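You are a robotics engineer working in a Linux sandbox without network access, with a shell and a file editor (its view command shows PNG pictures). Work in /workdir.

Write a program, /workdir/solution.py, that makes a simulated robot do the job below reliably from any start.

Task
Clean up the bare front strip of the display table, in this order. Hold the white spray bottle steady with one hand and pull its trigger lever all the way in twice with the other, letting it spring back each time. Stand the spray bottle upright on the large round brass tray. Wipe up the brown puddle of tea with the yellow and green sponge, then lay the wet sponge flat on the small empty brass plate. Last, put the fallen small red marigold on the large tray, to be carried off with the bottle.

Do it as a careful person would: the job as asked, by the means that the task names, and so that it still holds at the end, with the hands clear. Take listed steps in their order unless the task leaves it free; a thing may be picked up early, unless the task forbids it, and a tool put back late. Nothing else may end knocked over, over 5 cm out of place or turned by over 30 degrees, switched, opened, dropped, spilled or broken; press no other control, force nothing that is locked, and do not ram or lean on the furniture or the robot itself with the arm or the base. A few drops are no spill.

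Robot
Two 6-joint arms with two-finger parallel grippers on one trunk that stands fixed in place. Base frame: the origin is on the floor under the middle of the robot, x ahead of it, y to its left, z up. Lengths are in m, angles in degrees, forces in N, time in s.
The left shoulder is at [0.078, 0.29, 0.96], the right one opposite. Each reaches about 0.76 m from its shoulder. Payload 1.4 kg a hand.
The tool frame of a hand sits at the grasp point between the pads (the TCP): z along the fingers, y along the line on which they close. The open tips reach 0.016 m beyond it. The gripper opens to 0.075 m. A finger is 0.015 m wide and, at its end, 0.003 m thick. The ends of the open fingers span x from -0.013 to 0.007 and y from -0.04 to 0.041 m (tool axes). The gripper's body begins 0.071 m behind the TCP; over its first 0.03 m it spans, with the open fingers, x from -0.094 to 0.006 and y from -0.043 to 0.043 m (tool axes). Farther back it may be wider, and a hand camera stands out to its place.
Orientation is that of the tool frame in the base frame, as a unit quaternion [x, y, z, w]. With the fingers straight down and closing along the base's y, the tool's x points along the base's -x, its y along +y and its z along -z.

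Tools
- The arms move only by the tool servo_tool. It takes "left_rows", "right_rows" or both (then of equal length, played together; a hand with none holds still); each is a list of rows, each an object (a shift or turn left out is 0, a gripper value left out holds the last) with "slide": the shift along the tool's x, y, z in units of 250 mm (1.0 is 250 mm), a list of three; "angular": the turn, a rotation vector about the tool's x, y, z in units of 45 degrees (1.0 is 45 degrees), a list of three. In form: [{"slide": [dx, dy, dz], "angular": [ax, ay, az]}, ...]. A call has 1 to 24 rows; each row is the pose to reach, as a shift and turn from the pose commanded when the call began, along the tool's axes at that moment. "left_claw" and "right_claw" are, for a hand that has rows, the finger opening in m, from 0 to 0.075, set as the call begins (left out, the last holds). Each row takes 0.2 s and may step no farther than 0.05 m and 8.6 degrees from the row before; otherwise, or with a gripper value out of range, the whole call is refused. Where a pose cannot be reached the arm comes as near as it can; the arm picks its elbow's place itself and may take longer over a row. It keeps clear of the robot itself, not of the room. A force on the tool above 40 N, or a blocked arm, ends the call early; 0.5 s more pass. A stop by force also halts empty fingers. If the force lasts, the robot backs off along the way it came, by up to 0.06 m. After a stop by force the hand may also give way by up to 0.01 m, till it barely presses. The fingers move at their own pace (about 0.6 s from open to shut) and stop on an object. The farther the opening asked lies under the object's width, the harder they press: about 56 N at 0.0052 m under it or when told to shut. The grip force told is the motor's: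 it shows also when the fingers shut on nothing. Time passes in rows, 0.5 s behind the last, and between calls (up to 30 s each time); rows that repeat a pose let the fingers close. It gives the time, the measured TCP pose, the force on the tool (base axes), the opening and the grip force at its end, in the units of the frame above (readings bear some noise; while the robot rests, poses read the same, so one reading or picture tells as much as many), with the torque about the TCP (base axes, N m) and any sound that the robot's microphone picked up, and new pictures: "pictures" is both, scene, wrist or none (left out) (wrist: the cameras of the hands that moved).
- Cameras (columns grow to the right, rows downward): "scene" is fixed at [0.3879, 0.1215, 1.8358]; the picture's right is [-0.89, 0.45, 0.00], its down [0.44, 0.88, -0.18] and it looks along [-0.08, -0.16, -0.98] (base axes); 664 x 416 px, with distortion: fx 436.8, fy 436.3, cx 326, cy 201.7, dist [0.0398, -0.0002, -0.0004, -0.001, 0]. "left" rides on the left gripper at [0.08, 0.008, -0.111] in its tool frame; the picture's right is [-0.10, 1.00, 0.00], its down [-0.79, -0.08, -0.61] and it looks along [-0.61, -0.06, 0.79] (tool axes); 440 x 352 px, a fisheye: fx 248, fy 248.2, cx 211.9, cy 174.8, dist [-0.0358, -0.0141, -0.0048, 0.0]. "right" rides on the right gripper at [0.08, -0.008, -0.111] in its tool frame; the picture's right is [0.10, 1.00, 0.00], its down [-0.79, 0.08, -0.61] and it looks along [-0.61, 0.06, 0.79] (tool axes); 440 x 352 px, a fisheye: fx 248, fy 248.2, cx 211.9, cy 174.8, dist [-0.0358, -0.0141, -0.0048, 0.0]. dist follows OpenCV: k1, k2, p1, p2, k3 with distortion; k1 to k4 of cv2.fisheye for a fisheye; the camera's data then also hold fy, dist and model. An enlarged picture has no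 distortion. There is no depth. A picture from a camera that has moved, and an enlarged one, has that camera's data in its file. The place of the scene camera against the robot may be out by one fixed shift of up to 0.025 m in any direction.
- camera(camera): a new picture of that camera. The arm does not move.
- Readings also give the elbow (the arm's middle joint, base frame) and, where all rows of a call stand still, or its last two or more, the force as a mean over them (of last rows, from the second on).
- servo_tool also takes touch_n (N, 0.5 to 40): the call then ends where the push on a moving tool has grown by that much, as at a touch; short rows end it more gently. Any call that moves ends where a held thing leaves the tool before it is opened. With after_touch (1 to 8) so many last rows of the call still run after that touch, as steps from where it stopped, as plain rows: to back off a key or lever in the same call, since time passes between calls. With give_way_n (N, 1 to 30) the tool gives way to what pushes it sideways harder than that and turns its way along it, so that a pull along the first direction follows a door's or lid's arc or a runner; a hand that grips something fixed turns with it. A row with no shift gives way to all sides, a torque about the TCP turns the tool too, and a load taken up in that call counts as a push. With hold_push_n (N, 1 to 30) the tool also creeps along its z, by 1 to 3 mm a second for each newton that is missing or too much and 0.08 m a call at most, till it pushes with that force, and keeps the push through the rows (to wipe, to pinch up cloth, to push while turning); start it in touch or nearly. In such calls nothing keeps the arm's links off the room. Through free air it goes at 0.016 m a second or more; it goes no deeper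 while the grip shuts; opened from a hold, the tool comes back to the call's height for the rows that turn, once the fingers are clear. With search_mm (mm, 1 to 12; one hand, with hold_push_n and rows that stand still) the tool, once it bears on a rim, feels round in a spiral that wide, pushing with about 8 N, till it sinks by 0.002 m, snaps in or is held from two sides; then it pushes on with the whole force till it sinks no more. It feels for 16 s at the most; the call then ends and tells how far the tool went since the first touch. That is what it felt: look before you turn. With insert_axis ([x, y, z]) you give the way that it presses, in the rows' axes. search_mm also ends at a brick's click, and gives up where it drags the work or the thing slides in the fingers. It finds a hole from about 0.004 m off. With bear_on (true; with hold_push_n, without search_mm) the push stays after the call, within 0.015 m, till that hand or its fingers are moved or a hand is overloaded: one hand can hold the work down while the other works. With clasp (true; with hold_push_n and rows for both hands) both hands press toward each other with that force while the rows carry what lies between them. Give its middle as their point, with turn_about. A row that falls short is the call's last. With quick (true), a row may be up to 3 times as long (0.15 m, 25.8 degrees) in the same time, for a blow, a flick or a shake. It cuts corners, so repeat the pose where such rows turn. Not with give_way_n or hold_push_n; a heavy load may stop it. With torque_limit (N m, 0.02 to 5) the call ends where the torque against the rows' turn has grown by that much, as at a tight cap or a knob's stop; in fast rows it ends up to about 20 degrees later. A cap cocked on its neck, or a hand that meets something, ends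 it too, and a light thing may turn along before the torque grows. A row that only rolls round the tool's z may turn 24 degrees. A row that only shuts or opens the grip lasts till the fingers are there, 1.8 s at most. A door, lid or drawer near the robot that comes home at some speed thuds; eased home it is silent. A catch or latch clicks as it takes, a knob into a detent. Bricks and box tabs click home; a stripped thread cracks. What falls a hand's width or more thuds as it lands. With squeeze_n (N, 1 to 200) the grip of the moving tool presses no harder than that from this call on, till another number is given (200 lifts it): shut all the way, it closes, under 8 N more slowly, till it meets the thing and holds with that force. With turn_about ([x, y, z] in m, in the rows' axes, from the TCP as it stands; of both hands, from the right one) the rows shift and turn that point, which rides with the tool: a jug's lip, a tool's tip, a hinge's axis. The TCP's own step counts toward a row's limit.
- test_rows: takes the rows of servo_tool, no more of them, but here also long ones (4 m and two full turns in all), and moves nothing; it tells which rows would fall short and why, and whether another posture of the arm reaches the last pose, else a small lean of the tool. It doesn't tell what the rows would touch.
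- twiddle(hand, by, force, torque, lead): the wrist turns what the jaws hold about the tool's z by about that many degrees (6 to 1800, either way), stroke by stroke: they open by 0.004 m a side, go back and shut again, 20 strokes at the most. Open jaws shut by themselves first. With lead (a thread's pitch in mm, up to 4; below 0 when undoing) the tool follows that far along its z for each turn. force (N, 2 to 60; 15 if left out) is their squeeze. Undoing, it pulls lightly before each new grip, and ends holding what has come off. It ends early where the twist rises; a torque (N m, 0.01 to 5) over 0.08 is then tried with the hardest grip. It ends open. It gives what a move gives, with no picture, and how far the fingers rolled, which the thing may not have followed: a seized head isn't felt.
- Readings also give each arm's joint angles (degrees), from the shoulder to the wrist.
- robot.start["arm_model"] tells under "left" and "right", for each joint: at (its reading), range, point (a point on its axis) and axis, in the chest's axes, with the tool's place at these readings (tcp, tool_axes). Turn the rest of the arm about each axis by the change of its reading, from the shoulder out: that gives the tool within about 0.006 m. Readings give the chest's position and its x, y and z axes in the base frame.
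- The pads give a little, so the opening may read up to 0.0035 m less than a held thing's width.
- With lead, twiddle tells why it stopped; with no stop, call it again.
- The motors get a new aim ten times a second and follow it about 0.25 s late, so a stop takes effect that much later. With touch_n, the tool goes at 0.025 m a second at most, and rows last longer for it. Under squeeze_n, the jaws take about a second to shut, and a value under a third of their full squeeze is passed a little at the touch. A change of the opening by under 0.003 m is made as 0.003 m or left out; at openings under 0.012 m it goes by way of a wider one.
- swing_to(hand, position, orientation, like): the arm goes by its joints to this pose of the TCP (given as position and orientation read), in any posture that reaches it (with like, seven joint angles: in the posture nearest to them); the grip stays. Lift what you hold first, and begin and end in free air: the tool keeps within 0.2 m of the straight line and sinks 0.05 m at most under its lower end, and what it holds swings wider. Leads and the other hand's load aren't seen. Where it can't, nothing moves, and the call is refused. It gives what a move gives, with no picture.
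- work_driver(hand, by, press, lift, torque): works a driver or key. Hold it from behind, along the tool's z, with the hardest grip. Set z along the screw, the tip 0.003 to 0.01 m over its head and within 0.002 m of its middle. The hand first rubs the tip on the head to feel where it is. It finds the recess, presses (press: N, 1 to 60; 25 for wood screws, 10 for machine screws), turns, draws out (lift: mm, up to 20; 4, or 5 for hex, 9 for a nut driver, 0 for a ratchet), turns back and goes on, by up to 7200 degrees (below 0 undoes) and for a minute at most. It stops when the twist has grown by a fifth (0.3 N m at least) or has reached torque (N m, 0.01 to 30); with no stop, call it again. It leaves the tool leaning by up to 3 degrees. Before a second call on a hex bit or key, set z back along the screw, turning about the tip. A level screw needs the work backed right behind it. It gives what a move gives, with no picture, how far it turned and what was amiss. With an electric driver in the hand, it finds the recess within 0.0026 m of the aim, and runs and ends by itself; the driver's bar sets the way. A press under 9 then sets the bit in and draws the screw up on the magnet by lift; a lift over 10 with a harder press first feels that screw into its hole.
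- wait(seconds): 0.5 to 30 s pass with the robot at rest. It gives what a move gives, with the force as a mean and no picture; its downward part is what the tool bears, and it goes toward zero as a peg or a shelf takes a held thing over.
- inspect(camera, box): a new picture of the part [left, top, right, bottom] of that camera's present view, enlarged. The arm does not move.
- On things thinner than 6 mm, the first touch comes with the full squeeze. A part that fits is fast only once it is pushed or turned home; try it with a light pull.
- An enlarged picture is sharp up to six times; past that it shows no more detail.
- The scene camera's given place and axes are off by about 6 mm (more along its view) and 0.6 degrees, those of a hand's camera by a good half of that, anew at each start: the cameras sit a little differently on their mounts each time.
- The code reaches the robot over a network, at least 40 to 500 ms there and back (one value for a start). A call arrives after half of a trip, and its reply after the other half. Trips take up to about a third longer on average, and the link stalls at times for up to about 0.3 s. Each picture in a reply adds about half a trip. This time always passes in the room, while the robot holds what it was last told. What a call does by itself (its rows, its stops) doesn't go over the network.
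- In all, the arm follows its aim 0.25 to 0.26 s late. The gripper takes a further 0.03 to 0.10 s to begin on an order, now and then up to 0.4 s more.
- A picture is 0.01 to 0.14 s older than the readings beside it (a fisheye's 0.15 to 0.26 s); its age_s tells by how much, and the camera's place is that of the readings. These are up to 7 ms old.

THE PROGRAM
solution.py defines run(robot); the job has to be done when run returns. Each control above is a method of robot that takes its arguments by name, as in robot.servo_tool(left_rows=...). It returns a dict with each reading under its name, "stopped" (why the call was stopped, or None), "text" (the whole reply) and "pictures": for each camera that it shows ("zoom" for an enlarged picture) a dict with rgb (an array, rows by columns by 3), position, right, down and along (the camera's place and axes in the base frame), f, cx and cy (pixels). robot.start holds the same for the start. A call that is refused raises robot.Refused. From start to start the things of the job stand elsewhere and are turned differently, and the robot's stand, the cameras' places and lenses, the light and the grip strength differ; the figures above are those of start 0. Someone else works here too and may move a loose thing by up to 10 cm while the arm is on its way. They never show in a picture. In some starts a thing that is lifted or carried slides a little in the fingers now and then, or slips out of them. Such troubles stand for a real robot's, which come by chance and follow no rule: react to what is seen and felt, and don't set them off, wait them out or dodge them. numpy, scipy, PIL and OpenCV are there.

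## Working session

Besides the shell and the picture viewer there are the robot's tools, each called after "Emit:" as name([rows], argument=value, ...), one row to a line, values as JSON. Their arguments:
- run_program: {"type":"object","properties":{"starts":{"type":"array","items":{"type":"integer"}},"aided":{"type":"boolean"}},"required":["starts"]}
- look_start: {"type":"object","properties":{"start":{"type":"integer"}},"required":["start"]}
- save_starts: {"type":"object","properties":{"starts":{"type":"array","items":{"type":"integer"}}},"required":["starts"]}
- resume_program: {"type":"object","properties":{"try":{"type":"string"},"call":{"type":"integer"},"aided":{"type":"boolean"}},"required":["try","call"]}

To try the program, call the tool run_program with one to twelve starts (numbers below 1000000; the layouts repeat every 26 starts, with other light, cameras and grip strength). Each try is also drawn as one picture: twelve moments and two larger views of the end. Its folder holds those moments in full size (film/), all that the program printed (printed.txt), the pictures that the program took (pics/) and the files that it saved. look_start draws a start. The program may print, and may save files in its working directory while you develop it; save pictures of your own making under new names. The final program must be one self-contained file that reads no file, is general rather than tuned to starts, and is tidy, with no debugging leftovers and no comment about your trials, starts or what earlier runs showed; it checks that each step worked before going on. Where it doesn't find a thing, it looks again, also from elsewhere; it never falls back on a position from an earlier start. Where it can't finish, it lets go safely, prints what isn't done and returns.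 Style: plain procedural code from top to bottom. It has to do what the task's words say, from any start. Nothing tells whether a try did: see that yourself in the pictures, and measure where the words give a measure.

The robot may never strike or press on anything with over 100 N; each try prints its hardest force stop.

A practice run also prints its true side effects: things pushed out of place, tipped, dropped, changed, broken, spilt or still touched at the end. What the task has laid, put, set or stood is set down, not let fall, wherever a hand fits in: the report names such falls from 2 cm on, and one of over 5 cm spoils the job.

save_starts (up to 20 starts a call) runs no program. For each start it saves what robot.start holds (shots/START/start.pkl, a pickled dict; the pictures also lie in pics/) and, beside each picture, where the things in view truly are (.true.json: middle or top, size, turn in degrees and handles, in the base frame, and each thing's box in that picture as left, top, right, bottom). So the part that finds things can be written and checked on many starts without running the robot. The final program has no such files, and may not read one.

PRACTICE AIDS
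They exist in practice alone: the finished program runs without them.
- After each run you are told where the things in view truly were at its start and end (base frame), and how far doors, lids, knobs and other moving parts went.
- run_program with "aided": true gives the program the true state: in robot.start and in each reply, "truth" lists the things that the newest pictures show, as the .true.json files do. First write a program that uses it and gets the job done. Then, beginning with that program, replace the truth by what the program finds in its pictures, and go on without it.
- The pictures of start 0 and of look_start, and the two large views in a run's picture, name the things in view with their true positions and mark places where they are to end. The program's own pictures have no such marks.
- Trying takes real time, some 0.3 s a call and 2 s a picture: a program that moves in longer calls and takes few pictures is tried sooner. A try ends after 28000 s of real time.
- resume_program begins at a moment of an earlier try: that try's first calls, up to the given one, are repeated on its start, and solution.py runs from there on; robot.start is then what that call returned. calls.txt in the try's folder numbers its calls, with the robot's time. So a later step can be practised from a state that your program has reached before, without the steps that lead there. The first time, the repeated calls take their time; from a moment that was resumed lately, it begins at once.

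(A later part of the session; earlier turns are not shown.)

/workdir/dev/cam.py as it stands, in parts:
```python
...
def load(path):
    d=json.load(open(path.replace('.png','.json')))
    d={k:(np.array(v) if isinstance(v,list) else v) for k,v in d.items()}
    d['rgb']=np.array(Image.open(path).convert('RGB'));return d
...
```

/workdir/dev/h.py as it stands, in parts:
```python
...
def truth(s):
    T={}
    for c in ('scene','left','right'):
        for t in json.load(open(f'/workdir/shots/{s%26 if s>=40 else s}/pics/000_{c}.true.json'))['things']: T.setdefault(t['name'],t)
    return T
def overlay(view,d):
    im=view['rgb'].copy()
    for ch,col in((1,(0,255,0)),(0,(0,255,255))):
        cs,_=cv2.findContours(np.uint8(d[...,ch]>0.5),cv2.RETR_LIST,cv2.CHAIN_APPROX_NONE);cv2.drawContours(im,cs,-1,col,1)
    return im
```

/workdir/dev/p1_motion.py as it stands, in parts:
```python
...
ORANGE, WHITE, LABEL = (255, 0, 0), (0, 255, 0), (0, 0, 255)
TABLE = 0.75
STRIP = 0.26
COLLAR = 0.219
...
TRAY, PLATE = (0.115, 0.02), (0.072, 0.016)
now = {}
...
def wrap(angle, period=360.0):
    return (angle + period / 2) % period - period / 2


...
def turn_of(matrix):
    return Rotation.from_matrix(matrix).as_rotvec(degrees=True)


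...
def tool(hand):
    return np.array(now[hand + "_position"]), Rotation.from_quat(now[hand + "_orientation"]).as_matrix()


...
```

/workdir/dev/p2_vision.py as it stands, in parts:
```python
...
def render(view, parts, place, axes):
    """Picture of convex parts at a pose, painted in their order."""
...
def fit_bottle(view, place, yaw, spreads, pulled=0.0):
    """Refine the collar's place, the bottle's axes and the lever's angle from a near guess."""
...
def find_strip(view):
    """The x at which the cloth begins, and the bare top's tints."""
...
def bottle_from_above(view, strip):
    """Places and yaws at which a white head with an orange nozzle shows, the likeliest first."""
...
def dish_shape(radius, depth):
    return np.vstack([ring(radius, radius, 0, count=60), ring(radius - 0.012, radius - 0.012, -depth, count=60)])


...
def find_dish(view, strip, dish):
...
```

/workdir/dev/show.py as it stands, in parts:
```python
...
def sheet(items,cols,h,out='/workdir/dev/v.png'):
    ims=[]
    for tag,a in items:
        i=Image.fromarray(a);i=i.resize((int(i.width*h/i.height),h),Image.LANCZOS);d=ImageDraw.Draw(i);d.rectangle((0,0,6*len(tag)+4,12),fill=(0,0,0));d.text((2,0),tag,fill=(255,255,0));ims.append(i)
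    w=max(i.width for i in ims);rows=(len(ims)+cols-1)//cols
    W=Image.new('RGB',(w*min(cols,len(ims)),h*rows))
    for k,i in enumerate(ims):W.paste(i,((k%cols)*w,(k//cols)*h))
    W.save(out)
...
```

```bash
cd /workdir && cat dev/p2_vision.py
```

```text
def project(view, points):
    points = np.asarray(points, float) - view["position"]
    x, y, z = points @ view["right"], points @ view["down"], points @ view["along"]
    if view.get("model") == "fisheye":
        radius = np.maximum(np.hypot(x, y), 1e-9)
        angle = np.arctan2(radius, z)
        scale = angle * np.polyval([*view["dist"][::-1], 1], angle ** 2) / radius
    else:
        z = np.maximum(z, 1e-3)
        k1, k2 = view.get("dist", (0, 0))[:2]
        scale = np.polyval([k2, k1, 1], (x * x + y * y) / (z * z)) / z
    return np.stack([view["f"] * x * scale + view["cx"], view.get("fy", view["f"]) * y * scale + view["cy"]], -1)


def scale_at(view, point):
    """Pixels to a metre at that point."""
    return np.linalg.norm(project(view, point + 0.001 * view["right"]) - project(view, point)) * 1000


def ramp(value, zero, one):
    return np.clip((value - zero) / (one - zero), 0, 1).astype(np.float32)


def tints(rgb, blur=0.7):
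    """Log ratios red to green and green to blue, which shading hardly changes, and the brightness."""
    rgb = cv2.GaussianBlur(rgb.astype(np.float32), (0, 0), blur)
    logs = np.log(rgb + 8)
    return logs[..., 0] - logs[..., 1], logs[..., 1] - logs[..., 2], rgb.max(-1)


def mount_error(view, place, axes, opening):
    """How far a hand's camera sits off its given place, in tool axes, from where it sees the fingertips."""
    tips = np.array([place + axes @ [0.006, side * (opening / 2 + 0.002), 0.0145] for side in (-1, 1)])
    seen = []
    for column, row in project(view, tips).astype(int):
        window = cv2.resize(view["rgb"][row - 25:row + 45, column - 35:column + 35], None, fx=3, fy=3,
                            interpolation=cv2.INTER_CUBIC)
        warm, _, bright = tints(window, 1.5)
        finger = bright[-30:] < np.percentile(bright[-30:], 15)
        grey = ((bright < 0.55 * bright[-30:][finger].mean() + 0.45 * np.percentile(bright[:60], 60))
                & (warm > np.median(warm[-30:][finger]) - 0.18))
        labels = ndimage.label(ndimage.binary_opening(grey, np.ones((4, 4))))[0]
        rows, columns = np.nonzero(labels == max(1, np.bincount(labels[-1], labels[-1] > 0).argmax()))
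        if len(rows) < 600 or rows.min() == 0 or (rows < rows.min() + 24).sum() > 600:
            return None
        seen.append([column - 35 + (columns[rows < rows.min() + 9].mean() - 1) / 3, row - 25 + (rows.min() - 1) / 3])
    slopes = np.array([(project(view, tips - 0.001 * axis) - project(view, tips)).ravel() * 1000 for axis in axes.T])
    error = np.linalg.lstsq(slopes.T, (seen - project(view, tips)).ravel(), rcond=None)[0]
    return error if np.linalg.norm(error) < 0.016 else None


def ring(radius_x, radius_y, height, squareness=2.0, count=24):
    angles = np.linspace(0, 2 * np.pi, count, endpoint=False)
    x, y = np.cos(angles), np.sin(angles)
    norm = (np.abs(x) ** squareness + np.abs(y) ** squareness) ** (1 / squareness)
    return np.column_stack([radius_x * x / norm, radius_y * y / norm, np.full(count, height)])


def drum(radius, low, high):
    return np.vstack([ring(radius, radius, low), ring(radius, radius, high)])


def slab(outline, width):
    return np.array([[x, side * width / 2, z] for x, z in outline for side in (-1, 1)])


def render(view, parts, place, axes):
    """Picture of convex parts at a pose, painted in their order."""
    canvas = np.zeros(view["rgb"].shape, np.uint8)
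    for points, paint in parts:
        pixels = np.clip(project(view, points @ axes.T + place), -3000, 3000)
        cv2.fillConvexPoly(canvas, cv2.convexHull(np.int32(pixels * 16)), paint, cv2.LINE_AA, 4)
    return canvas.astype(np.float32) / 255


def render_bottle(view, place, axes, pulled=0.0):
    """The bottle, its origin in the middle of the collar and its x towards the nozzle."""
    ahead, _, above = axes.T @ (view["position"] - place)
    body = [(np.vstack([ring(0.053, 0.029, -COLLAR, 2.6), ring(0.053, 0.029, -0.122, 2.6)]), LABEL),
            (np.vstack([ring(0.053, 0.029, -0.122, 2.6), ring(0.046, 0.027, -0.103, 2.5),
                        ring(0.015, 0.014, -0.040)]), WHITE)]
    neck = [(drum(0.0144, -0.040, -0.0094), WHITE)]
    collar = [(drum(0.017, -0.0094, 0.0094), ORANGE), (drum(0.011, 0.0094, 0.022), ORANGE)]
    tail = [(slab([(-0.019, 0.020), (-0.019, 0.051), (-0.031, 0.043), (-0.040, 0.012), (-0.035, 0.009)], 0.024), WHITE)]
    head = [(slab([(-0.019, 0.020), (0.0456, 0.029), (0.0456, 0.051), (-0.019, 0.051)], 0.024), WHITE)]
    nozzle = [(slab([(0.0456, 0.0335), (0.0597, 0.0335), (0.0597, 0.0473), (0.0456, 0.0473)], 0.0156), ORANGE)]
    pivot = np.array([0.0365, 0, 0.029])
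    lever = [((slab(outline, 0.0134) - pivot) @ turn([0, pulled, 0]).T + pivot, ORANGE)
             for outline in ([(0.0346, 0.028), (0.0416, 0.028), (0.0489, 0.002), (0.0421, 0.002)],
                             [(0.0489, 0.002), (0.0421, 0.002), (0.0405, -0.019), (0.0453, -0.019)])]
    column = neck + collar if above > -0.0094 else collar + neck
    middle = tail + column + lever if ahead > -0.019 else lever + column + tail
    top = head + nozzle if ahead > 0.0456 else nozzle + head
    return render(view, body + middle + top if above > 0.022 + 0.14 * ahead else body + top + middle, place, axes)


def fingers_seen(view):
    """Where the camera's own fingers hide the view, 0 to 1."""
    if "hand" not in view:
        return np.zeros(view["rgb"].shape[:2], np.float32)
    place, axes, opening = view["hand"]
    blade = np.array([[0.008, -0.001, 0.017], [-0.003, -0.001, 0.017], [0.008, 0.004, 0.017], [-0.065, -0.001, -0.05],
                      [0.011, -0.001, -0.055], [0.011, 0.03, -0.055], [-0.06, 0.03, -0.055]]) + [0, opening / 2, 0]
    return render(view, [(blade, WHITE), (blade * [1, -1, 1], WHITE)], place, axes)[..., 1]


def fit_shape(draw, evidence, weight, guess, steps, spreads, blurs):
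    """Least-squares fit of the drawing `draw(values)` to the evidence, from coarse to fine.

    `spreads` says how far each value is expected to lie from its guess; `blurs` are in pixels."""
    values, steps, spreads = np.array(guess, float), np.array(steps, float), np.array(spreads, float)
    for blur in blurs:
        for _ in range(4):
            def misfit(at):
                return cv2.GaussianBlur((draw(at) - evidence) * weight, (0, 0), blur).ravel()
            residual = misfit(values)
            slopes = np.array([(misfit(values + step) - misfit(values - step)) / 2 for step in np.diag(steps)])
            normal = slopes @ slopes.T
            noise = 1.0 * blur
            prior = noise * (steps / spreads) ** 2
            change = np.linalg.solve(normal + np.diag(prior), -slopes @ residual - prior * (values - guess) / steps)
            values += steps * change * min(1, 8 / max(np.abs(change).max(), 1e-9))
            if np.abs(change).max() < 0.15:
                break
    return values


def bottle_colours(rgb):
    """How surely each pixel is the bottle's orange, and its white."""
    red, green, blue = cv2.split(cv2.GaussianBlur(rgb.astype(np.float32), (0, 0), 0.8))
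    hue = (green - blue) / np.maximum(red - blue, 1)
    orange = (ramp((red - blue) / (red + 8), 0.33, 0.47) * ramp(hue, 0.2, 0.3) * ramp(hue, 0.62, 0.52)
              * ramp(red, 60, 90))
    warm, yellow, bright = tints(rgb)
    return orange, ramp(np.hypot(warm - 0.02, yellow - 0.02), 0.16, 0.08) * ramp(bright, 90, 130)


def crop(view, points, margin, longest=200):
    """The part of a view round some points, shrunk if it is large."""
    pixels = project(view, points)
    left, top = np.maximum(pixels.min(0) - margin, 0).astype(int)
    right, bottom = np.maximum(pixels.max(0) + margin, 0).astype(int)
    rgb = view["rgb"][top:bottom, left:right]
    if min(rgb.shape[:2]) < 12:
        return None
    factor = min(1.0, longest / max(rgb.shape))
    return dict(view, rgb=cv2.resize(rgb, None, fx=factor, fy=factor, interpolation=cv2.INTER_AREA),
                f=view["f"] * factor, fy=view.get("fy", view["f"]) * factor,
                cx=(view["cx"] - left + 0.5) * factor - 0.5, cy=(view["cy"] - top + 0.5) * factor - 0.5)


def slide_template(pairs):
    """Best total match of (evidence, template) pairs of one size, and the pixel shift that gives it."""
    rows, columns = pairs[0][0].shape
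    size = (2 * rows, 2 * columns)
    score = np.fft.irfft2(sum(np.fft.rfft2(evidence, size) * np.conj(np.fft.rfft2(template, size))
                              for evidence, template in pairs), size)
    row, column = np.unravel_index(score.argmax(), size)
    return score.max(), np.array([wrap(column, size[1]), wrap(row, size[0])])


def halo(mask, width):
    size = 2 * max(1, int(width)) + 1
    return cv2.dilate(mask, np.ones((size, size))) - mask


def bottle_match(view, place, axes, pulled=0.0):
    """Overlap of the model's orange with the picture's, and the white share of its white, each 0 to 1."""
    orange, white = bottle_colours(view["rgb"])
    drawn = render_bottle(view, place, axes, pulled) * (1 - fingers_seen(view))[..., None]
    shown = (drawn[..., 0] * orange).sum()
    spilt = (halo(drawn[..., 0], 0.003 * scale_at(view, place)) * orange * (1 - drawn[..., 2])).sum()
    return shown / (drawn[..., 0].sum() + spilt + 1), (drawn[..., 1] * white).sum() / (drawn[..., 1].sum() + 1)


def fit_bottle(view, place, yaw, spreads, pulled=0.0):
    """Refine the collar's place, the bottle's axes and the lever's angle from a near guess."""
    orange_points = slab([(-0.017, -0.018), (-0.017, 0.022), (0.0597, -0.018), (0.0597, 0.048)], 0.034)
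    view = crop(view, orange_points @ turn(UP * yaw).T + place, 0.014 * scale_at(view, place))
    if view is None:
        return None
    sharp = scale_at(view, place) * 0.001
    lean_axes = np.column_stack([view["right"], view["along"]])

    def pose(values):
        return values[:3], turn(lean_axes @ values[4:6]) @ turn(UP * values[3]), values[6]

    def draw(values):
        at, axes, angle = pose(values)
        return render_bottle(view, at, axes, angle)[..., 0]

    label = render_bottle(view, place, turn(UP * yaw))[..., 2]
    weight = (1 - label - halo(label, 4 * sharp)) * (1 - fingers_seen(view))
    values = fit_shape(draw, bottle_colours(view["rgb"])[0], weight, [*place, yaw, 0, 0, pulled],
                       [0.001, 0.001, 0.001, 2, 2, 2, 2], spreads, np.maximum(0.8, sharp * np.array([3, 1.5, 0.7])))
    at, axes, angle = pose(values)
    return dict(place=at, axes=axes, yaw=values[3], pulled=angle, match=bottle_match(view, at, axes, angle))


def bottle_from_hand(view, place, yaw, pulled=0.0, lever_spread=0.05):
    """The bottle as a hand's camera sees it, searched for round where it is expected."""
    small = crop(view, place[None], 1000, 150)
    orange, white = bottle_colours(small["rgb"])
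    best = (-np.inf, place)
    for factor in (0.87, 0.93, 1.0, 1.07, 1.15):
        at = view["position"] + (place - view["position"]) * factor
        drawn = render_bottle(small, at, turn(UP * yaw), pulled)
        near = np.float32(render(small, [(drum(0.06, -0.05, 0.06), WHITE)], at, np.eye(3))[..., 1])
        rim = halo(drawn[..., 0], 0.004 * scale_at(small, at))
        score, shift = slide_template([(2 * orange - 1, drawn[..., 0] - 0.4 * rim),
                                       (white - 1, 0.3 * drawn[..., 1] * near)])
        score = (score - 0.4 * rim.sum()) / (drawn[..., 0].sum() + 1)
        depth = (at - view["position"]) @ view["along"]
        if score > best[0]:
            best = (score, at + (shift[0] * view["right"] + shift[1] * view["down"]) * depth / small["f"])
    return fit_bottle(view, best[1], yaw, [0.02, 0.02, 0.02, 3, 3, 3, lever_spread], pulled)


def flatten(view, corner, size, height, cell):
    """The view as seen from straight above on a level plane: rows run along x, columns along y."""
    x, y = np.meshgrid(*[corner[k] + cell * np.arange(int(size[k] / cell)) for k in (0, 1)], indexing="ij")
    pixels = project(view, np.dstack([x, y, np.full_like(x, height)])).astype(np.float32)
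    return cv2.remap(view["rgb"], pixels[..., 0], pixels[..., 1], cv2.INTER_LINEAR), x, y


def patch(inside, cell, half):
    """Template from a test on offsets along x and y."""
    offsets = cell * np.arange(-int(half / cell), int(half / cell) + 1)
    return np.float32(inside(*np.meshgrid(offsets, offsets, indexing="ij")))


def mean_over(evidence, template):
    return cv2.filter2D(evidence, -1, template / template.sum(), borderType=cv2.BORDER_CONSTANT)


def find_strip(view):
    """The x at which the cloth begins, and the bare top's tints."""
    rgb, x, _ = flatten(view, (0.25, -0.5), (0.65, 1.0), TABLE, 0.004)
    warm, yellow, bright = tints(rgb, 1.5)
    cloth = np.float32((warm < -0.2) & (yellow < 0.15)).mean(1)
    edge = x[np.argmax(cloth > 0.35), 0]
    bare = (x > edge - STRIP + 0.02) & (x < edge - 0.02) & (bright > 0.8 * np.percentile(bright[x < edge], 75))
    return dict(edge=edge, warm=np.median(warm[bare]), yellow=np.median(yellow[bare]))


def strip_map(view, strip, height, cell=0.002):
    return flatten(view, (strip["edge"] - STRIP - 0.06, -0.7), (STRIP + 0.18, 1.4), height, cell)


def bottle_from_above(view, strip):
    """Places and yaws at which a white head with an orange nozzle shows, the likeliest first."""
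    rgb, x, y = strip_map(view, strip, TABLE + COLLAR + 0.049)
    orange, white = bottle_colours(rgb)
    scores = []
    yaws = np.arange(0, 360, 10)
    for yaw in yaws:
        def box(back, front, side):
            def inside(dx, dy):
                ahead = dx * heading(yaw)[0] + dy * heading(yaw)[1]
                return (ahead > back) & (ahead < front) & (np.abs(dy * heading(yaw)[0] - dx * heading(yaw)[1]) < side)
            return patch(inside, 0.002, 0.075)
        scores.append(mean_over(white, box(-0.03, 0.043, 0.011)) * mean_over(orange, box(0.047, 0.057, 0.007)))
    best, which = np.max(scores, 0), np.argmax(scores, 0)
    peaks = np.argwhere((best == ndimage.maximum_filter(best, 9)) & (best > 0.1))
    found = []
    for row, column in sorted(peaks, key=lambda peak: -best[tuple(peak)])[:12]:
        place, yaw = np.array([x[row, column], y[row, column], TABLE + COLLAR]), yaws[which[row, column]]
        near = crop(view, place[None], 0.2 * scale_at(view, place), 400)
        found.append((np.prod(bottle_match(near, place, turn(UP * yaw))) + 0.3 * best[row, column], place, yaw))
    return [entry[1:] for entry in sorted(found, key=lambda entry: -entry[0])]


def sponge_green(rgb):
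    warm, yellow, _ = tints(rgb)
    return ramp(warm, -0.1, -0.3) * ramp(yellow, 0.1, 0.22)


def marigold_red(rgb):
    warm, yellow, _ = tints(rgb)
    return ramp(warm, 0.45, 0.75) * ramp(warm - 2 * yellow, -0.1, 0.1)


def brass(rgb, strip):
    """How surely each pixel is brass, and how much it tells: glare and the grey arm tell nothing."""
    warm, yellow, bright = tints(rgb)
    metal = ramp(yellow - strip["yellow"] - 0.5 * np.minimum(warm - strip["warm"], 0), 0.06, 0.16)
    metal *= ramp(warm, -0.25, -0.1) * ramp(warm, 0.6, 0.45)
    colourless = ramp(np.hypot(warm - strip["warm"] + 0.12, yellow - strip["yellow"] + 0.09), 0.11, 0.06)
    return metal, np.maximum(metal, 1 - colourless)


def sponge_pad(low=-0.006, high=0.0):
    """The green pad, or with other heights any layer of the sponge; origin in the middle of its top."""
    corners = [np.array([x * (SPONGE[0] / 2 - 0.007), y * (SPONGE[1] / 2 - 0.007), 0]) for x in (-1, 1) for y in (-1, 1)]
    return np.vstack([drum(0.007, low, high) + corner for corner in corners])


def dish_shape(radius, depth):
    return np.vstack([ring(radius, radius, 0, count=60), ring(radius - 0.012, radius - 0.012, -depth, count=60)])


def marigold_shape():
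    return np.vstack([ring(radius, radius, height)
                      for radius, height in ((0.008, -0.011), (0.0155, -0.004), (0.0155, 0.003), (0.009, 0.011))])


def fit_solid(view, points, colours, place, yaw, spreads, blurs=(6, 3, 1)):
    """Refine the place, yaw and lean of a convex thing of one colour; `colours` gives evidence and weight."""
    view = crop(view, points @ turn(UP * yaw).T + place, 0.03 * scale_at(view, place))
    if view is None:
        return None
    evidence, weight = colours(view)
    weight = weight * (1 - fingers_seen(view)) * (ndimage.maximum_filter(view["rgb"].max(-1), 3) > 12)

    def pose(values):
        return values[:3], turn([*values[4:], 0]) @ turn(UP * values[3])

    def draw(values):
        return render(view, [(points, WHITE)], *pose(values))[..., 1]

    sharp = 0.001 * scale_at(view, place)
    values = fit_shape(draw, evidence, weight, [*place, yaw, 0, 0], [0.001, 0.001, 0.001, 2, 2, 2], spreads,
                       np.maximum(0.8, sharp * np.array(blurs)))
    drawn = draw(values)
    spilt = (halo(drawn, 4 * sharp) * evidence * weight).sum()
    match = (drawn * evidence * weight).sum() / ((drawn * weight).sum() + spilt + 1)
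    return dict(place=pose(values)[0], axes=pose(values)[1], yaw=values[3], match=match)


def peak(score, x, y, height):
    best = np.unravel_index(score.argmax(), score.shape)
    return np.array([x[best[-2:]], y[best[-2:]], height]), score[best], best[0]


def find_sponge(view, strip):
    rgb, x, y = strip_map(view, strip, TABLE + SPONGE[2], 0.003)
    green = sponge_green(rgb)
    yaws, scores = np.arange(0, 180, 10), []
    for yaw in yaws:
        def box(margin):
            return patch(lambda dx, dy: (np.abs(dx * heading(yaw)[0] + dy * heading(yaw)[1]) < SPONGE[0] / 2 + margin)
                         & (np.abs(dy * heading(yaw)[0] - dx * heading(yaw)[1]) < SPONGE[1] / 2 + margin), 0.003, 0.08)
        scores.append(mean_over(green, box(0)) - mean_over(green, box(0.016) - box(0.003)))
    place, score, which = peak(np.array(scores) - 0.25 * (x > strip["edge"] + 0.01), x, y, TABLE + SPONGE[2])
    if score < 0.45:
        return None
    found = fit_solid(view, sponge_pad(), lambda part: (sponge_green(part["rgb"]), 1.0), place, yaws[which],
                      [0.02, 0.02, view_slack(view), 30, *[view_lean(view)] * 2])
    return found if found and found["match"] > 0.7 else None


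def find_marigold(view, strip):
    rgb, x, y = strip_map(view, strip, TABLE + 0.014)
    red = marigold_red(rgb)
    score = (mean_over(red, patch(lambda dx, dy: np.hypot(dx, dy) < 0.015, 0.002, 0.016))
             - 1.5 * mean_over(red, patch(lambda dx, dy: np.abs(np.hypot(dx, dy) - 0.029) < 0.005, 0.002, 0.035)))
    place, score, _ = peak(score - 0.3 * (x > strip["edge"] + 0.01), x, y, TABLE + 0.012)
    if score < 0.4:
        return None
    found = fit_solid(view, marigold_shape(), lambda part: (marigold_red(part["rgb"]), 1.0), place, 0,
                      [0.02, 0.02, view_slack(view), 0.01, 0.01, 0.01], (3, 1))
    return found if found and found["match"] > 0.6 else None


def find_dish(view, strip, dish):
    radius, depth = dish
    rgb, x, y = strip_map(view, strip, TABLE + depth, 0.003)
    metal, weight = brass(rgb, strip)

    def band(evidence, inner, outer):
        return mean_over(evidence, patch(lambda dx, dy: (np.hypot(dx, dy) >= inner) & (np.hypot(dx, dy) < outer),
                                         0.003, outer))
    votes = (2 * metal - 1) * weight * (rgb.max(-1) > 0)
    score = (band(votes, radius - 0.014, radius - 0.002) + 0.3 * band(votes, 0, radius - 0.014)
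             - 1.5 * band(metal, radius + 0.005, radius + 0.017))
    place, score, _ = peak(score, x, y, TABLE + depth)
    if score < 0.25:
        return None
    found = fit_solid(view, dish_shape(radius, depth), lambda part: brass(part["rgb"], strip), place, 0,
                      [0.02, 0.02, view_slack(view), 0.01, *[view_lean(view)] * 2])
    return found if found and found["match"] > 0.6 else None


def view_slack(view):
    """How far the height of a thing on the table may seem off in this view."""
    return 0.015 if "hand" in view else 1e-4


def view_lean(view):
    return 3.0 if "hand" in view else 0.01


def find_tea(view, strip, others):
    """Points of the bare strip that are wet with tea; `others` are (place, radius) of things to leave out."""
    rgb, x, y = flatten(view, (strip["edge"] - STRIP + 0.003, -0.7), (STRIP - 0.009, 1.4), TABLE, 0.001)
    warm, yellow, bright = tints(rgb, 1.2)
    free = ndimage.minimum_filter(bright, 7) > 0
    for place, radius in others:
        free &= np.hypot(x - place[0], y - place[1]) > radius
    tea = (free & (yellow - strip["yellow"] > 0.1 + 0.6 * np.maximum(warm - strip["warm"], 0))
           & (np.abs(warm - strip["warm"] - 0.06) < 0.14) & (bright > 60))
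    return ndimage.binary_opening(tea, np.ones((3, 3))), x, y
```

```bash
cd /workdir && cat dev/h.py dev/t4.py dev/collect.py dev/show.py dev/mont.py
```

```text
import pickle,glob,sys,re,json,time
sys.path.insert(0,'/workdir/dev');from show import sheet
exec(open('/workdir/dev/p1_motion.py').read()+open('/workdir/dev/p2_vision.py').read())
np.set_printoptions(precision=2,suppress=True,linewidth=200)
def truth(s):
    T={}
    for c in ('scene','left','right'):
        for t in json.load(open(f'/workdir/shots/{s%26 if s>=40 else s}/pics/000_{c}.true.json'))['things']: T.setdefault(t['name'],t)
    return T
def overlay(view,d):
    im=view['rgb'].copy()
    for ch,col in((1,(0,255,0)),(0,(0,255,255))):
        cs,_=cv2.findContours(np.uint8(d[...,ch]>0.5),cv2.RETR_LIST,cv2.CHAIN_APPROX_NONE);cv2.drawContours(im,cs,-1,col,1)
    return im
exec(open('dev/h.py').read())
np.set_printoptions(precision=0,suppress=True,linewidth=200)
V=[(s,pickle.load(open(f'shots/{s}/start.pkl','rb'))['pictures']['scene']) for s in range(40)]
for f in sorted(glob.glob('runs/00[67]*/data.pkl')):
    V+=[(int(f.split('start')[1].split('/')[0]),d['pictures']['scene']) for d in pickle.load(open(f,'rb')) if d['tag']=='scene']
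it=[]
for s,v in V[int(sys.argv[1]):]:
    T=truth(s);t=time.time();st=find_strip(v);o=[]
    F=dict(sponge=find_sponge(v,st),mar=find_marigold(v,st),tray=find_dish(v,st,TRAY),plate=find_dish(v,st,PLATE))
    for k,n in(('sponge','sponge'),('mar','red marigold'),('tray','large brass tray'),('plate','empty brass plate')):
        o.append(f"{k[0]} {(F[k]['place'][:2]-T[n]['centre'][:2])*1000} {F[k]['match']:.2f}" if F[k] else k+' None')
    c=bottle_from_above(v,st);b=T['spray bottle']
    o.append(f"b {(c[0][0][:2]-b['centre'][:2])*1000} {wrap(c[0][1]-b['yaw']-180):.0f}" if c else 'b None')
    print(s,f"{st['edge']:.2f}",*o)
    oth=[(F[k]['place'],r) for k,r in(('sponge',.06),('tray',.122),('plate',.079)) if F[k]]
    m,x,y=find_tea(v,st,oth);im=flatten(v,(x[0,0],y[0,0]),(STRIP-0.009,1.4),TABLE,0.001)[0].copy()
    cv2.drawContours(im,cv2.findContours(np.uint8(m),cv2.RETR_LIST,cv2.CHAIN_APPROX_NONE)[0],-1,(0,0,255),2);it.append((str(s),im[:,300:1200]))
sheet(it[-24:],4,130)
import pickle
def project(c,P):
    P=np.asarray(P,float)-c['position'];x,y,z=P@c['right'],P@c['down'],P@c['along']
    if c.get('model')=='fisheye':
        r=np.hypot(x,y);t=np.arctan2(r,z);k=c['dist'];s=t*(1+k[0]*t**2+k[1]*t**4+k[2]*t**6+k[3]*t**8)/np.maximum(r,1e-9);u,v=x*s,y*s
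    else:
        u,v=x/z,y/z
    return np.stack([c['f']*u+c['cx'],c.get('fy',c['f'])*v+c['cy']],-1)
DATA=[]
def rec(tag,r):
    DATA.append(dict(tag=tag,pictures=r['pictures'],truth=r.get('truth'),now={k:v for k,v in now.items() if k not in('pictures','truth','text','arm_model')}))
def shot(robot,cam,tag,P=None,half=0.07):
    r=robot.camera(camera=cam);rec(tag,r)
    if P is not None:
        c=r['pictures'][cam];u,v=project(c,P);h=half*c['f']/np.linalg.norm(P-c['position']);H,W=c['rgb'].shape[:2]
        rec(tag+'_z',robot.inspect(camera=cam,box=[int(max(0,u-h)),int(max(0,v-h)),int(min(W,u+h)),int(min(H,v+h))]))
def rep(h,P,tag):
    pass
def run(robot):
    now.update(robot.start)
    T={t['name']:t for t in robot.start['truth']}
    for h in SIDE:
        park(robot,h);shot(robot,h,'park_'+h)
    b=np.array(T['spray bottle']['centre']);yaw=T['spray bottle']['yaw']+180;b[2]=1.003
    shot(robot,'scene','scene',b-0.05*UP,0.12)
    for h in SIDE:
        for kind,off,pitch,z in(('head',0,25,1.003),('pinch',90,0,0.952)):
            P=np.r_[b[:2],z]
            az=max((wrap(yaw+off),wrap(yaw+off+180)),key=lambda a:leeway(h,P,attitude(a,pitch)))
            R=attitude(az,pitch)
            if min(leeway(h,P,R),leeway(h,P-0.11*heading(az),R),leeway(h,P-0.11*heading(az)+0.08*UP,R))<2:continue
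            S=P-0.11*heading(az)
            reach(robot,h,S,R,0.08);rep(h,S,kind)
            shot(robot,h,f'{kind}_far_{h}',np.r_[b[:2],0.98],0.08)
            S=P-(0.085 if abs(wrap(az-yaw))>150 else 0.06 if kind=='head' else 0.045)*heading(az)
            settle(robot,h,S,R);rep(h,S,kind)
            shot(robot,h,f'{kind}_near_{h}',np.r_[b[:2],0.98],0.07)
            move(robot,h,P-0.12*heading(az)+0.07*UP,R)
            park(robot,h)
    p=np.array(T['empty brass plate']['centre'])
    R=attitude(outward('right',p),65);S=p+0.05*UP
    reach(robot,'right',S,R,0.1);rep('right',S,'plate');shot(robot,'right','plate');move(robot,'right',S+0.1*UP);park(robot,'right')
    pickle.dump(DATA,open('data.pkl','wb'))
import sys,pickle,re
from PIL import Image,ImageDraw
def sheet(items,cols,h,out='/workdir/dev/v.png'):
    ims=[]
    for tag,a in items:
        i=Image.fromarray(a);i=i.resize((int(i.width*h/i.height),h),Image.LANCZOS);d=ImageDraw.Draw(i);d.rectangle((0,0,6*len(tag)+4,12),fill=(0,0,0));d.text((2,0),tag,fill=(255,255,0));ims.append(i)
    w=max(i.width for i in ims);rows=(len(ims)+cols-1)//cols
    W=Image.new('RGB',(w*min(cols,len(ims)),h*rows))
    for k,i in enumerate(ims):W.paste(i,((k%cols)*w,(k//cols)*h))
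    W.save(out)
if __name__=='__main__':
    items=[]
    for r in sys.argv[4:]:
        for d in pickle.load(open(r+'/data.pkl','rb')):
            if re.search(sys.argv[3],d['tag']):
                for p in d['pictures'].values():items.append((r.split('start')[-1]+' '+d['tag'],p['rgb']))
    sheet(items,int(sys.argv[1]),int(sys.argv[2]))
import sys
from PIL import Image
def mont(files,out,cols=4,h=None):
    ims=[Image.open(f).convert('RGB') for f in files]
    if h: ims=[i.resize((int(i.width*h/i.height),h),Image.LANCZOS) for i in ims]
    w=max(i.width for i in ims);hh=max(i.height for i in ims)
    rows=(len(ims)+cols-1)//cols
    W=Image.new('RGB',(w*min(cols,len(ims)),hh*rows))
    for k,i in enumerate(ims):W.paste(i,((k%cols)*w,(k//cols)*hh))
    W.save(out)
if __name__=='__main__':
    mont(sys.argv[3:],'/workdir/dev/v.png',int(sys.argv[1]),int(sys.argv[2]) or None)
```

View /workdir/start0/pics/000_scene.png

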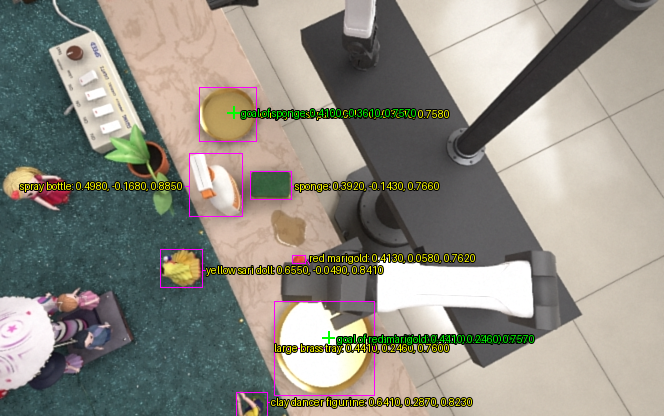

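```bash
cd /workdir && python3 dev/show.py 4 300 '^scene$|scene_z' runs/007_start{0,9,21,17}; python3 - <<'E'
exec(open('dev/h.py').read())
for s in range(26):
    T=truth(s)
    b=T['spray bottle']
    print(s,'b',np.array(b['centre'][:2]),round(wrap(b['yaw']+180)),'tray',np.array(T['large brass tray']['centre'][:2]),'sp',np.array(T['sponge']['centre'][:2]),round(T['sponge']['yaw']),'pl',np.array(T['empty brass plate']['centre'][:2]),'m',np.array(T['red marigold']['centre'][:2]))
print([ (t['name'],t.get('centre'),t.get('size')) for t in truth(0).values()])
E
```

```text
Traceback (most recent call last):
  File "<stdin>", line 5, in <module>
KeyError: 'yaw'
```

View /workdir/dev/v.png

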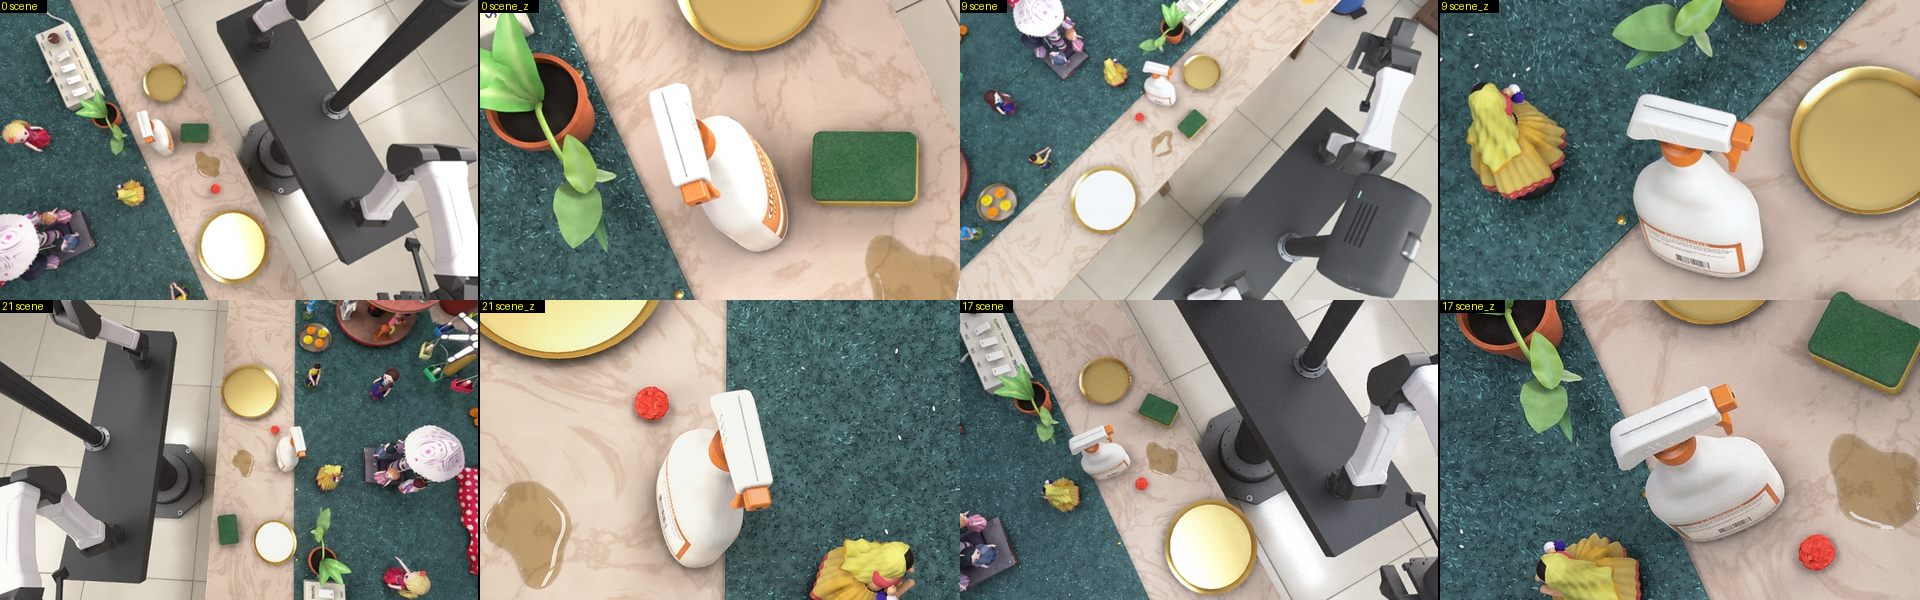

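```bash
cd /workdir && python3 - <<'E'
exec(open('dev/h.py').read())
for s in range(26):
    T=truth(s)
    b=T['spray bottle']
    g=lambda n:np.array(T[n]['centre'][:2]) if n in T else None
    print(s,'b',g('spray bottle'),round(wrap(b['yaw']+180)),'tray',g('large brass tray'),'sp',g('sponge'),T['sponge'].get('yaw'),'pl',g('empty brass plate'),'m',g('red marigold'),'doll',g('yellow sari doll'))
for t in truth(0).values(): print(t)
E
cat dev/tab.py; cat runs/007_start9/calls.txt | head -30
```

```text
0 b [ 0.5  -0.17] 82 tray [0.44 0.25] sp [ 0.39 -0.14] None pl [ 0.41 -0.36] m [0.41 0.06] doll [ 0.66 -0.05]
1 b [ 0.52 -0.03] -58 tray [0.45 0.39] sp [ 0.38 -0.04] None pl [ 0.48 -0.21] m [0.51 0.09] doll [0.67 0.05]
2 b [ 0.56 -0.09] 91 tray [0.51 0.26] sp [ 0.46 -0.11] None pl [ 0.45 -0.31] m [0.55 0.08] doll None
3 b [ 0.52 -0.09] -76 tray [0.42 0.31] sp [ 0.34 -0.1 ] None pl [ 0.41 -0.26] m [0.5  0.07] doll [0.67 0.  ]
4 b [ 0.55 -0.14] 90 tray [0.46 0.23] sp [ 0.42 -0.14] None pl [ 0.43 -0.3 ] m [0.58 0.01] doll None
5 b [ 0.53 -0.03] 102 tray [0.46 0.35] sp [ 0.34 -0.05] None pl [ 0.47 -0.21] m [0.5  0.08] doll [0.66 0.05]
6 b [ 0.47 -0.03] -151 tray [0.41 0.3 ] sp [ 0.35 -0.05] None pl [ 0.42 -0.28] m [0.47 0.14] doll [0.64 0.02]
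7 b [ 0.58 -0.01] 20 tray [0.49 0.35] sp [ 0.4  -0.05] None pl [ 0.49 -0.23] m [0.59 0.12] doll None
8 b [ 0.49 -0.06] 18 tray [0.47 0.26] sp [ 0.34 -0.06] None pl [ 0.37 -0.28] m [0.55 0.07] doll [0.65 0.05]
9 b [ 0.62 -0.1 ] -153 tray [0.51 0.3 ] sp [ 0.47 -0.1 ] None pl [ 0.58 -0.27] m [0.63 0.01] doll None
10 b [ 0.54 -0.09] 78 tray [0.44 0.25] sp [ 0.41 -0.14] None pl [ 0.38 -0.32] m [0.51 0.01] doll None
11 b [ 0.58 -0.06] 2 tray [0.49 0.35] sp [ 0.46 -0.11] None pl [ 0.48 -0.33] m [0.54 0.12] doll [0.7 0. ]
12 b [ 0.48 -0.09] 4 tray [0.43 0.26] sp [ 0.35 -0.14] None pl [ 0.45 -0.31] m [0.5  0.02] doll [0.65 0.  ]
13 b [ 0.49 -0.12] -80 tray [0.44 0.31] sp [ 0.34 -0.12] None pl [ 0.38 -0.28] m [ 0.55 -0.02] doll None
14 b [ 0.53 -0.08] -102 tray [0.43 0.2 ] sp [ 0.41 -0.09] None pl [ 0.44 -0.31] m [0.48 0.04] doll None
15 b [ 0.48 -0.07] -17 tray [0.4  0.35] sp [ 0.35 -0.06] None pl [ 0.47 -0.27] m [0.54 0.06] doll [0.66 0.05]
16 b [ 0.56 -0.07] 116 tray [0.48 0.29] sp [ 0.44 -0.11] None pl [ 0.45 -0.25] m [0.57 0.05] doll None
17 b [ 0.53 -0.02] 176 tray [0.39 0.28] sp [ 0.35 -0.1 ] None pl [ 0.44 -0.25] m [0.48 0.06] doll None
18 b [ 0.58 -0.09] 158 tray [0.49 0.21] sp [ 0.41 -0.17] None pl [ 0.5  -0.36] m [0.61 0.  ] doll None
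19 b [ 0.53 -0.04] 84 tray [0.44 0.34] sp [ 0.34 -0.08] None pl [ 0.42 -0.26] m [0.49 0.08] doll None
20 b [ 0.55 -0.08] -111 tray [0.49 0.27] sp [ 0.4  -0.11] None pl [ 0.5  -0.31] m [0.54 0.06] doll None
21 b [ 0.6  -0.01] -78 tray [0.46 0.26] sp [ 0.41 -0.27] None pl [ 0.57 -0.3 ] m [0.56 0.1 ] doll None
22 b [ 0.53 -0.01] -60 tray [0.46 0.37] sp [ 0.38 -0.02] None pl [ 0.51 -0.2 ] m [0.52 0.1 ] doll None
23 b [ 0.5  -0.04] 90 tray [0.43 0.33] sp [ 0.39 -0.04] None pl [ 0.42 -0.26] m [0.56 0.04] doll None
24 b [ 0.6  -0.12] -164 tray [0.49 0.25] sp [ 0.44 -0.1 ] None pl [ 0.47 -0.29] m [0.65 0.01] doll None
25 b [ 0.58 -0.11] 20 tray [0.47 0.25] sp [ 0.41 -0.08] None pl [ 0.55 -0.31] m [0.56 0.01] doll None
{'name': 'spray bottle', 'centre': [0.498, -0.168, 0.885], 'size': [0.111, 0.058, 0.27], 'yaw': -98.0, 'tilt': 0, 'foot_top_z': [0.75, 1.02], 'box': [189, 153, 242, 216]}
{'name': 'spray bottle trigger', 'centre': [0.503, -0.131, 0.975], 'handles': [[0.504, -0.124, 0.97]], 'moves': 'turns', 'axis': [-0.99, 0.13, 0.0], 'pivot': [0.503, -0.135, 0.998], 'now': -0.0, 'shut_open': [0.0, 20.0]}
{'name': 'large brass tray', 'centre': [0.441, 0.246, 0.76], 'size': [0.23, 0.23, 0.02], 'yaw': 166.0, 'tilt': 0, 'foot_top_z': [0.75, 0.77], 'box': [274, 301, 374, 395]}
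{'name': 'sponge', 'centre': [0.392, -0.143, 0.766], 'corners': [[0.446, -0.137, 0.753], [0.366, -0.096, 0.753], [0.338, -0.149, 0.753], [0.418, -0.19, 0.779]], 'top_z': 0.782, 'box': [250, 171, 291, 199]}
{'name': 'empty brass plate', 'centre': [0.41, -0.361, 0.758], 'size': [0.144, 0.144, 0.016], 'yaw': -59.0, 'tilt': 0, 'foot_top_z': [0.75, 0.766], 'box': [199, 87, 256, 141]}
{'name': 'red marigold', 'centre': [0.413, 0.058, 0.762], 'size': [0.032, 0.032, 0.024], 'yaw': -113.0, 'tilt': 0, 'foot_top_z': [0.75, 0.774], 'box': [292, 255, 305, 263]}
{'name': 'clay dancer figurine', 'centre': [0.641, 0.287, 0.823], 'size': [0.045, 0.073, 0.135], 'yaw': 2.0, 'tilt': 0, 'foot_top_z': [0.756, 0.891], 'box': [236, 392, 267, 418]}
{'name': 'yellow sari doll', 'centre': [0.655, -0.049, 0.841], 'size': [0.085, 0.075, 0.17], 'yaw': 90.0, 'tilt': 0, 'foot_top_z': [0.756, 0.926], 'box': [160, 249, 202, 287]}
import json,pickle
for s in range(40):
    T={}
    for c in ('scene','left','right'):
        for t in json.load(open(f'shots/{s}/pics/000_{c}.true.json'))['things']: T.setdefault(t['name'],t)
    d=pickle.load(open(f'shots/{s}/start.pkl','rb'))
    b=T['spray bottle'];
    g=lambda n:T[n]['centre'] if n in T else None
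    print(s,'bot',b['centre'],b['size'],b['yaw'],'trig',T.get('spray bottle trigger',{}).get('handles'),'tray',g('large brass tray'),'spo',g('sponge'),'pl',g('empty brass plate'),'mar',g('red marigold'))
print()
for s in range(40):
    d=pickle.load(open(f'shots/{s}/start.pkl','rb'))
    p=d['pictures']['scene']
    names=set()
    for c in ('scene','left','right'):
        for t in json.load(open(f'shots/{s}/pics/000_{c}.true.json'))['things']: names.add(t['name'])
    print(s,d['left_position'],d['right_position'],p['position'],p['along'],p['right'],p['f'],d['pictures']['left']['f'],d['chest position'],len(names))
1 4.2 s servo_tool
2 4.3 s camera
3 7.2 s servo_tool
4 7.3 s camera
5 7.4 s camera
6 7.5 s inspect
7 13.2 s servo_tool
8 14.3 s servo_tool
9 14.4 s camera
10 14.6 s inspect
11 16.2 s servo_tool
12 17.0 s servo_tool
13 17.1 s camera
14 17.2 s inspect
15 19.1 s servo_tool
16 24.4 s servo_tool
17 29.5 s servo_tool
18 29.6 s camera
19 29.7 s inspect
20 30.7 s servo_tool
21 31.5 s servo_tool
22 32.3 s servo_tool
23 33.1 s servo_tool
24 33.2 s camera
25 33.3 s inspect
26 34.7 s servo_tool
27 38.8 s servo_tool
28 44.4 s servo_tool
29 44.5 s camera
30 46.2 s servo_tool
```

```bash
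cd /workdir && python3 - <<'E'
import re
p=open('dev/p1_motion.py').read()
p=p.replace("STRIP = 0.26","STRIP = 0.30")
open('dev/p1_motion.py','w').write(p)
p=open('dev/p2_vision.py').read()
p=p.replace('''scale = angle * np.polyval([*view["dist"][::-1], 1], angle ** 2) / radius''','''scale = angle * np.polyval([*view["dist"][::-1], 1], np.minimum(angle, 1.25) ** 2) / radius''')
open('dev/p2_vision.py','w').write(p)
E
cat > dev/t5.py <<'E'
exec(open('dev/h.py').read())
it=[]
for f in sorted(glob.glob('runs/00[67]*/data.pkl')):
    s=int(f.split('start')[1].split('/')[0]);D=pickle.load(open(f,'rb'))
    v=[d['pictures']['scene'] for d in D if d['tag']=='scene'][0];z=[d['pictures']['zoom'] for d in D if d['tag']=='scene_z'][0]
    st=find_strip(v);b=truth(s)['spray bottle']
    t=time.time();c=bottle_from_above(z,st);o=[]
    for p,y in c[:4]:
        r=fit_bottle(z,p,y,[0.01,0.01,1e-4,15,0.01,0.01,0.01])
        o.append(f"{(r['place'][:2]-b['centre'][:2])*1000} {wrap(y-b['yaw']-180):.0f} {wrap(r['yaw']-b['yaw']-180):.0f} {np.array(r['match'])}|")
    print(s,f'{time.time()-t:.1f}',*o)
    w=[d for d in D if d['tag']=='plate']
    if w:
        d=w[0];view=dict(d['pictures']['right']);now.update(d['now']);view['hand']=(*tool('right'),0.075)
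        r=find_dish(view,st,PLATE)
        print('  plate',r and ((r['place']-truth(s)['empty brass plate']['centre'])*1000,r['match'],turn_of(r['axes'])))
        it.append((str(s),overlay(view,render(view,[(dish_shape(*PLATE),WHITE)],r['place'],r['axes'])) if r else view['rgb']))
sheet(it,5,300)
E
python3 dev/t5.py
```

```text
1 1.6 [2.76 0.58] -2 0 [0.81 0.98]| [-55.22 157.42] -132 -125 [0.4  0.39]| [-5.62 30.48] 148 152 [0.18 0.78]| [-39.48 154.45] -112 -106 [0.43 0.41]|
  plate (array([-0.16,  2.88,  8.23]), np.float32(0.973327), array([ 1.29, -1.69,  0.  ]))
6 1.6 [ 5.28 16.45] 1 1 [0.72 0.98]| [-62.06 -60.13] -139 -141 [0.33 0.6 ]| [-31.15 -62.09] -109 -106 [0.27 0.59]| [-41.99 -63.34] -119 -118 [0.28 0.59]|
  plate (array([ 2.87,  3.33, 11.26]), np.float32(0.98244184), array([ 1.83, -2.02,  0.  ]))
0 1.4 [ 14.09 -12.71] -2 1 [0.84 0.98]| [-4.4  89.56] -152 -147 [0.47 0.65]| [ 0.77 31.72] 38 35 [0.34 0.7 ]| [-8.65 63.79] -162 -167 [0.36 0.65]|
  plate (array([-0.18,  2.46, -0.6 ]), np.float32(0.9790435), array([-0.79,  2.97,  0.  ]))
10 1.5 [16.37 -5.06] 2 -0 [0.84 0.98]| [ 7.18 96.85] -148 -147 [0.49 0.69]| [-25.53  58.01] -88 -90 [0.46 0.74]| [-26.32  47.33] -78 -79 [0.44 0.69]|
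  plate (array([ 4.03, -2.82,  4.96]), np.float32(0.983247), array([ 1.59, -1.3 , -0.  ]))
15 1.5 [-13.01 -17.21] -3 -2 [0.89 0.96]| [-13.01 -17.19] -3 -2 [0.89 0.96]| [-13.02 -17.24] -3 -2 [0.89 0.96]| [-13.02 -17.22] -3 -2 [0.89 0.96]|
  plate (array([-9.1 , -2.86,  5.37]), np.float32(0.9802407), array([ 1.18,  0.34, -0.  ]))
17 1.3 [ 1.21 -4.24] 4 -0 [0.84 0.99]| [ 1.2  -4.23] 4 -0 [0.84 0.99]| [ 1.2  -4.23] 4 -0 [0.84 0.99]| [ 1.2  -4.23] 4 -0 [0.84 0.99]|
  plate (array([ 2.92, -2.86, 12.87]), np.float32(0.9761702), array([-1.78, -2.55, -0.  ]))
21 1.4 [ 4.62 -0.63] -2 -1 [0.78 0.97]| [-31.26 -90.96] 118 120 [0.4  0.65]| [-60.67 -50.12] 108 111 [0.39 0.7 ]| [-24.68 -75.97] 158 156 [0.33 0.7 ]|
  plate (array([ 1.79, -0.07,  2.42]), np.float32(0.98270386), array([0.18, 0.63, 0.  ]))
7 1.5 [ 9.58 -8.72] 0 -1 [0.82 0.97]| [ 9.56 -8.68] 0 -1 [0.82 0.97]| [-59.94  14.42] -20 -25 [0.41 0.81]| [-41.25  50.57] -70 -68 [0.39 0.77]|
  plate (array([ 4.02,  7.38, 15.19]), np.float32(0.9679603), array([ 3.6 , -3.28, -0.  ]))
9 1.6 [ 0.43 -0.44] 3 -0 [0.85 0.96]| [-65.04  56.78] 103 110 [0.42 0.95]| [-79.61  31.53] 143 138 [0.37 0.92]| [-82.53  22.7 ] 153 147 [0.38 0.93]|
  plate (array([4.77, 1.48, 5.58]), np.float32(0.9750134), array([-2.  , -0.49, -0.  ]))
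```

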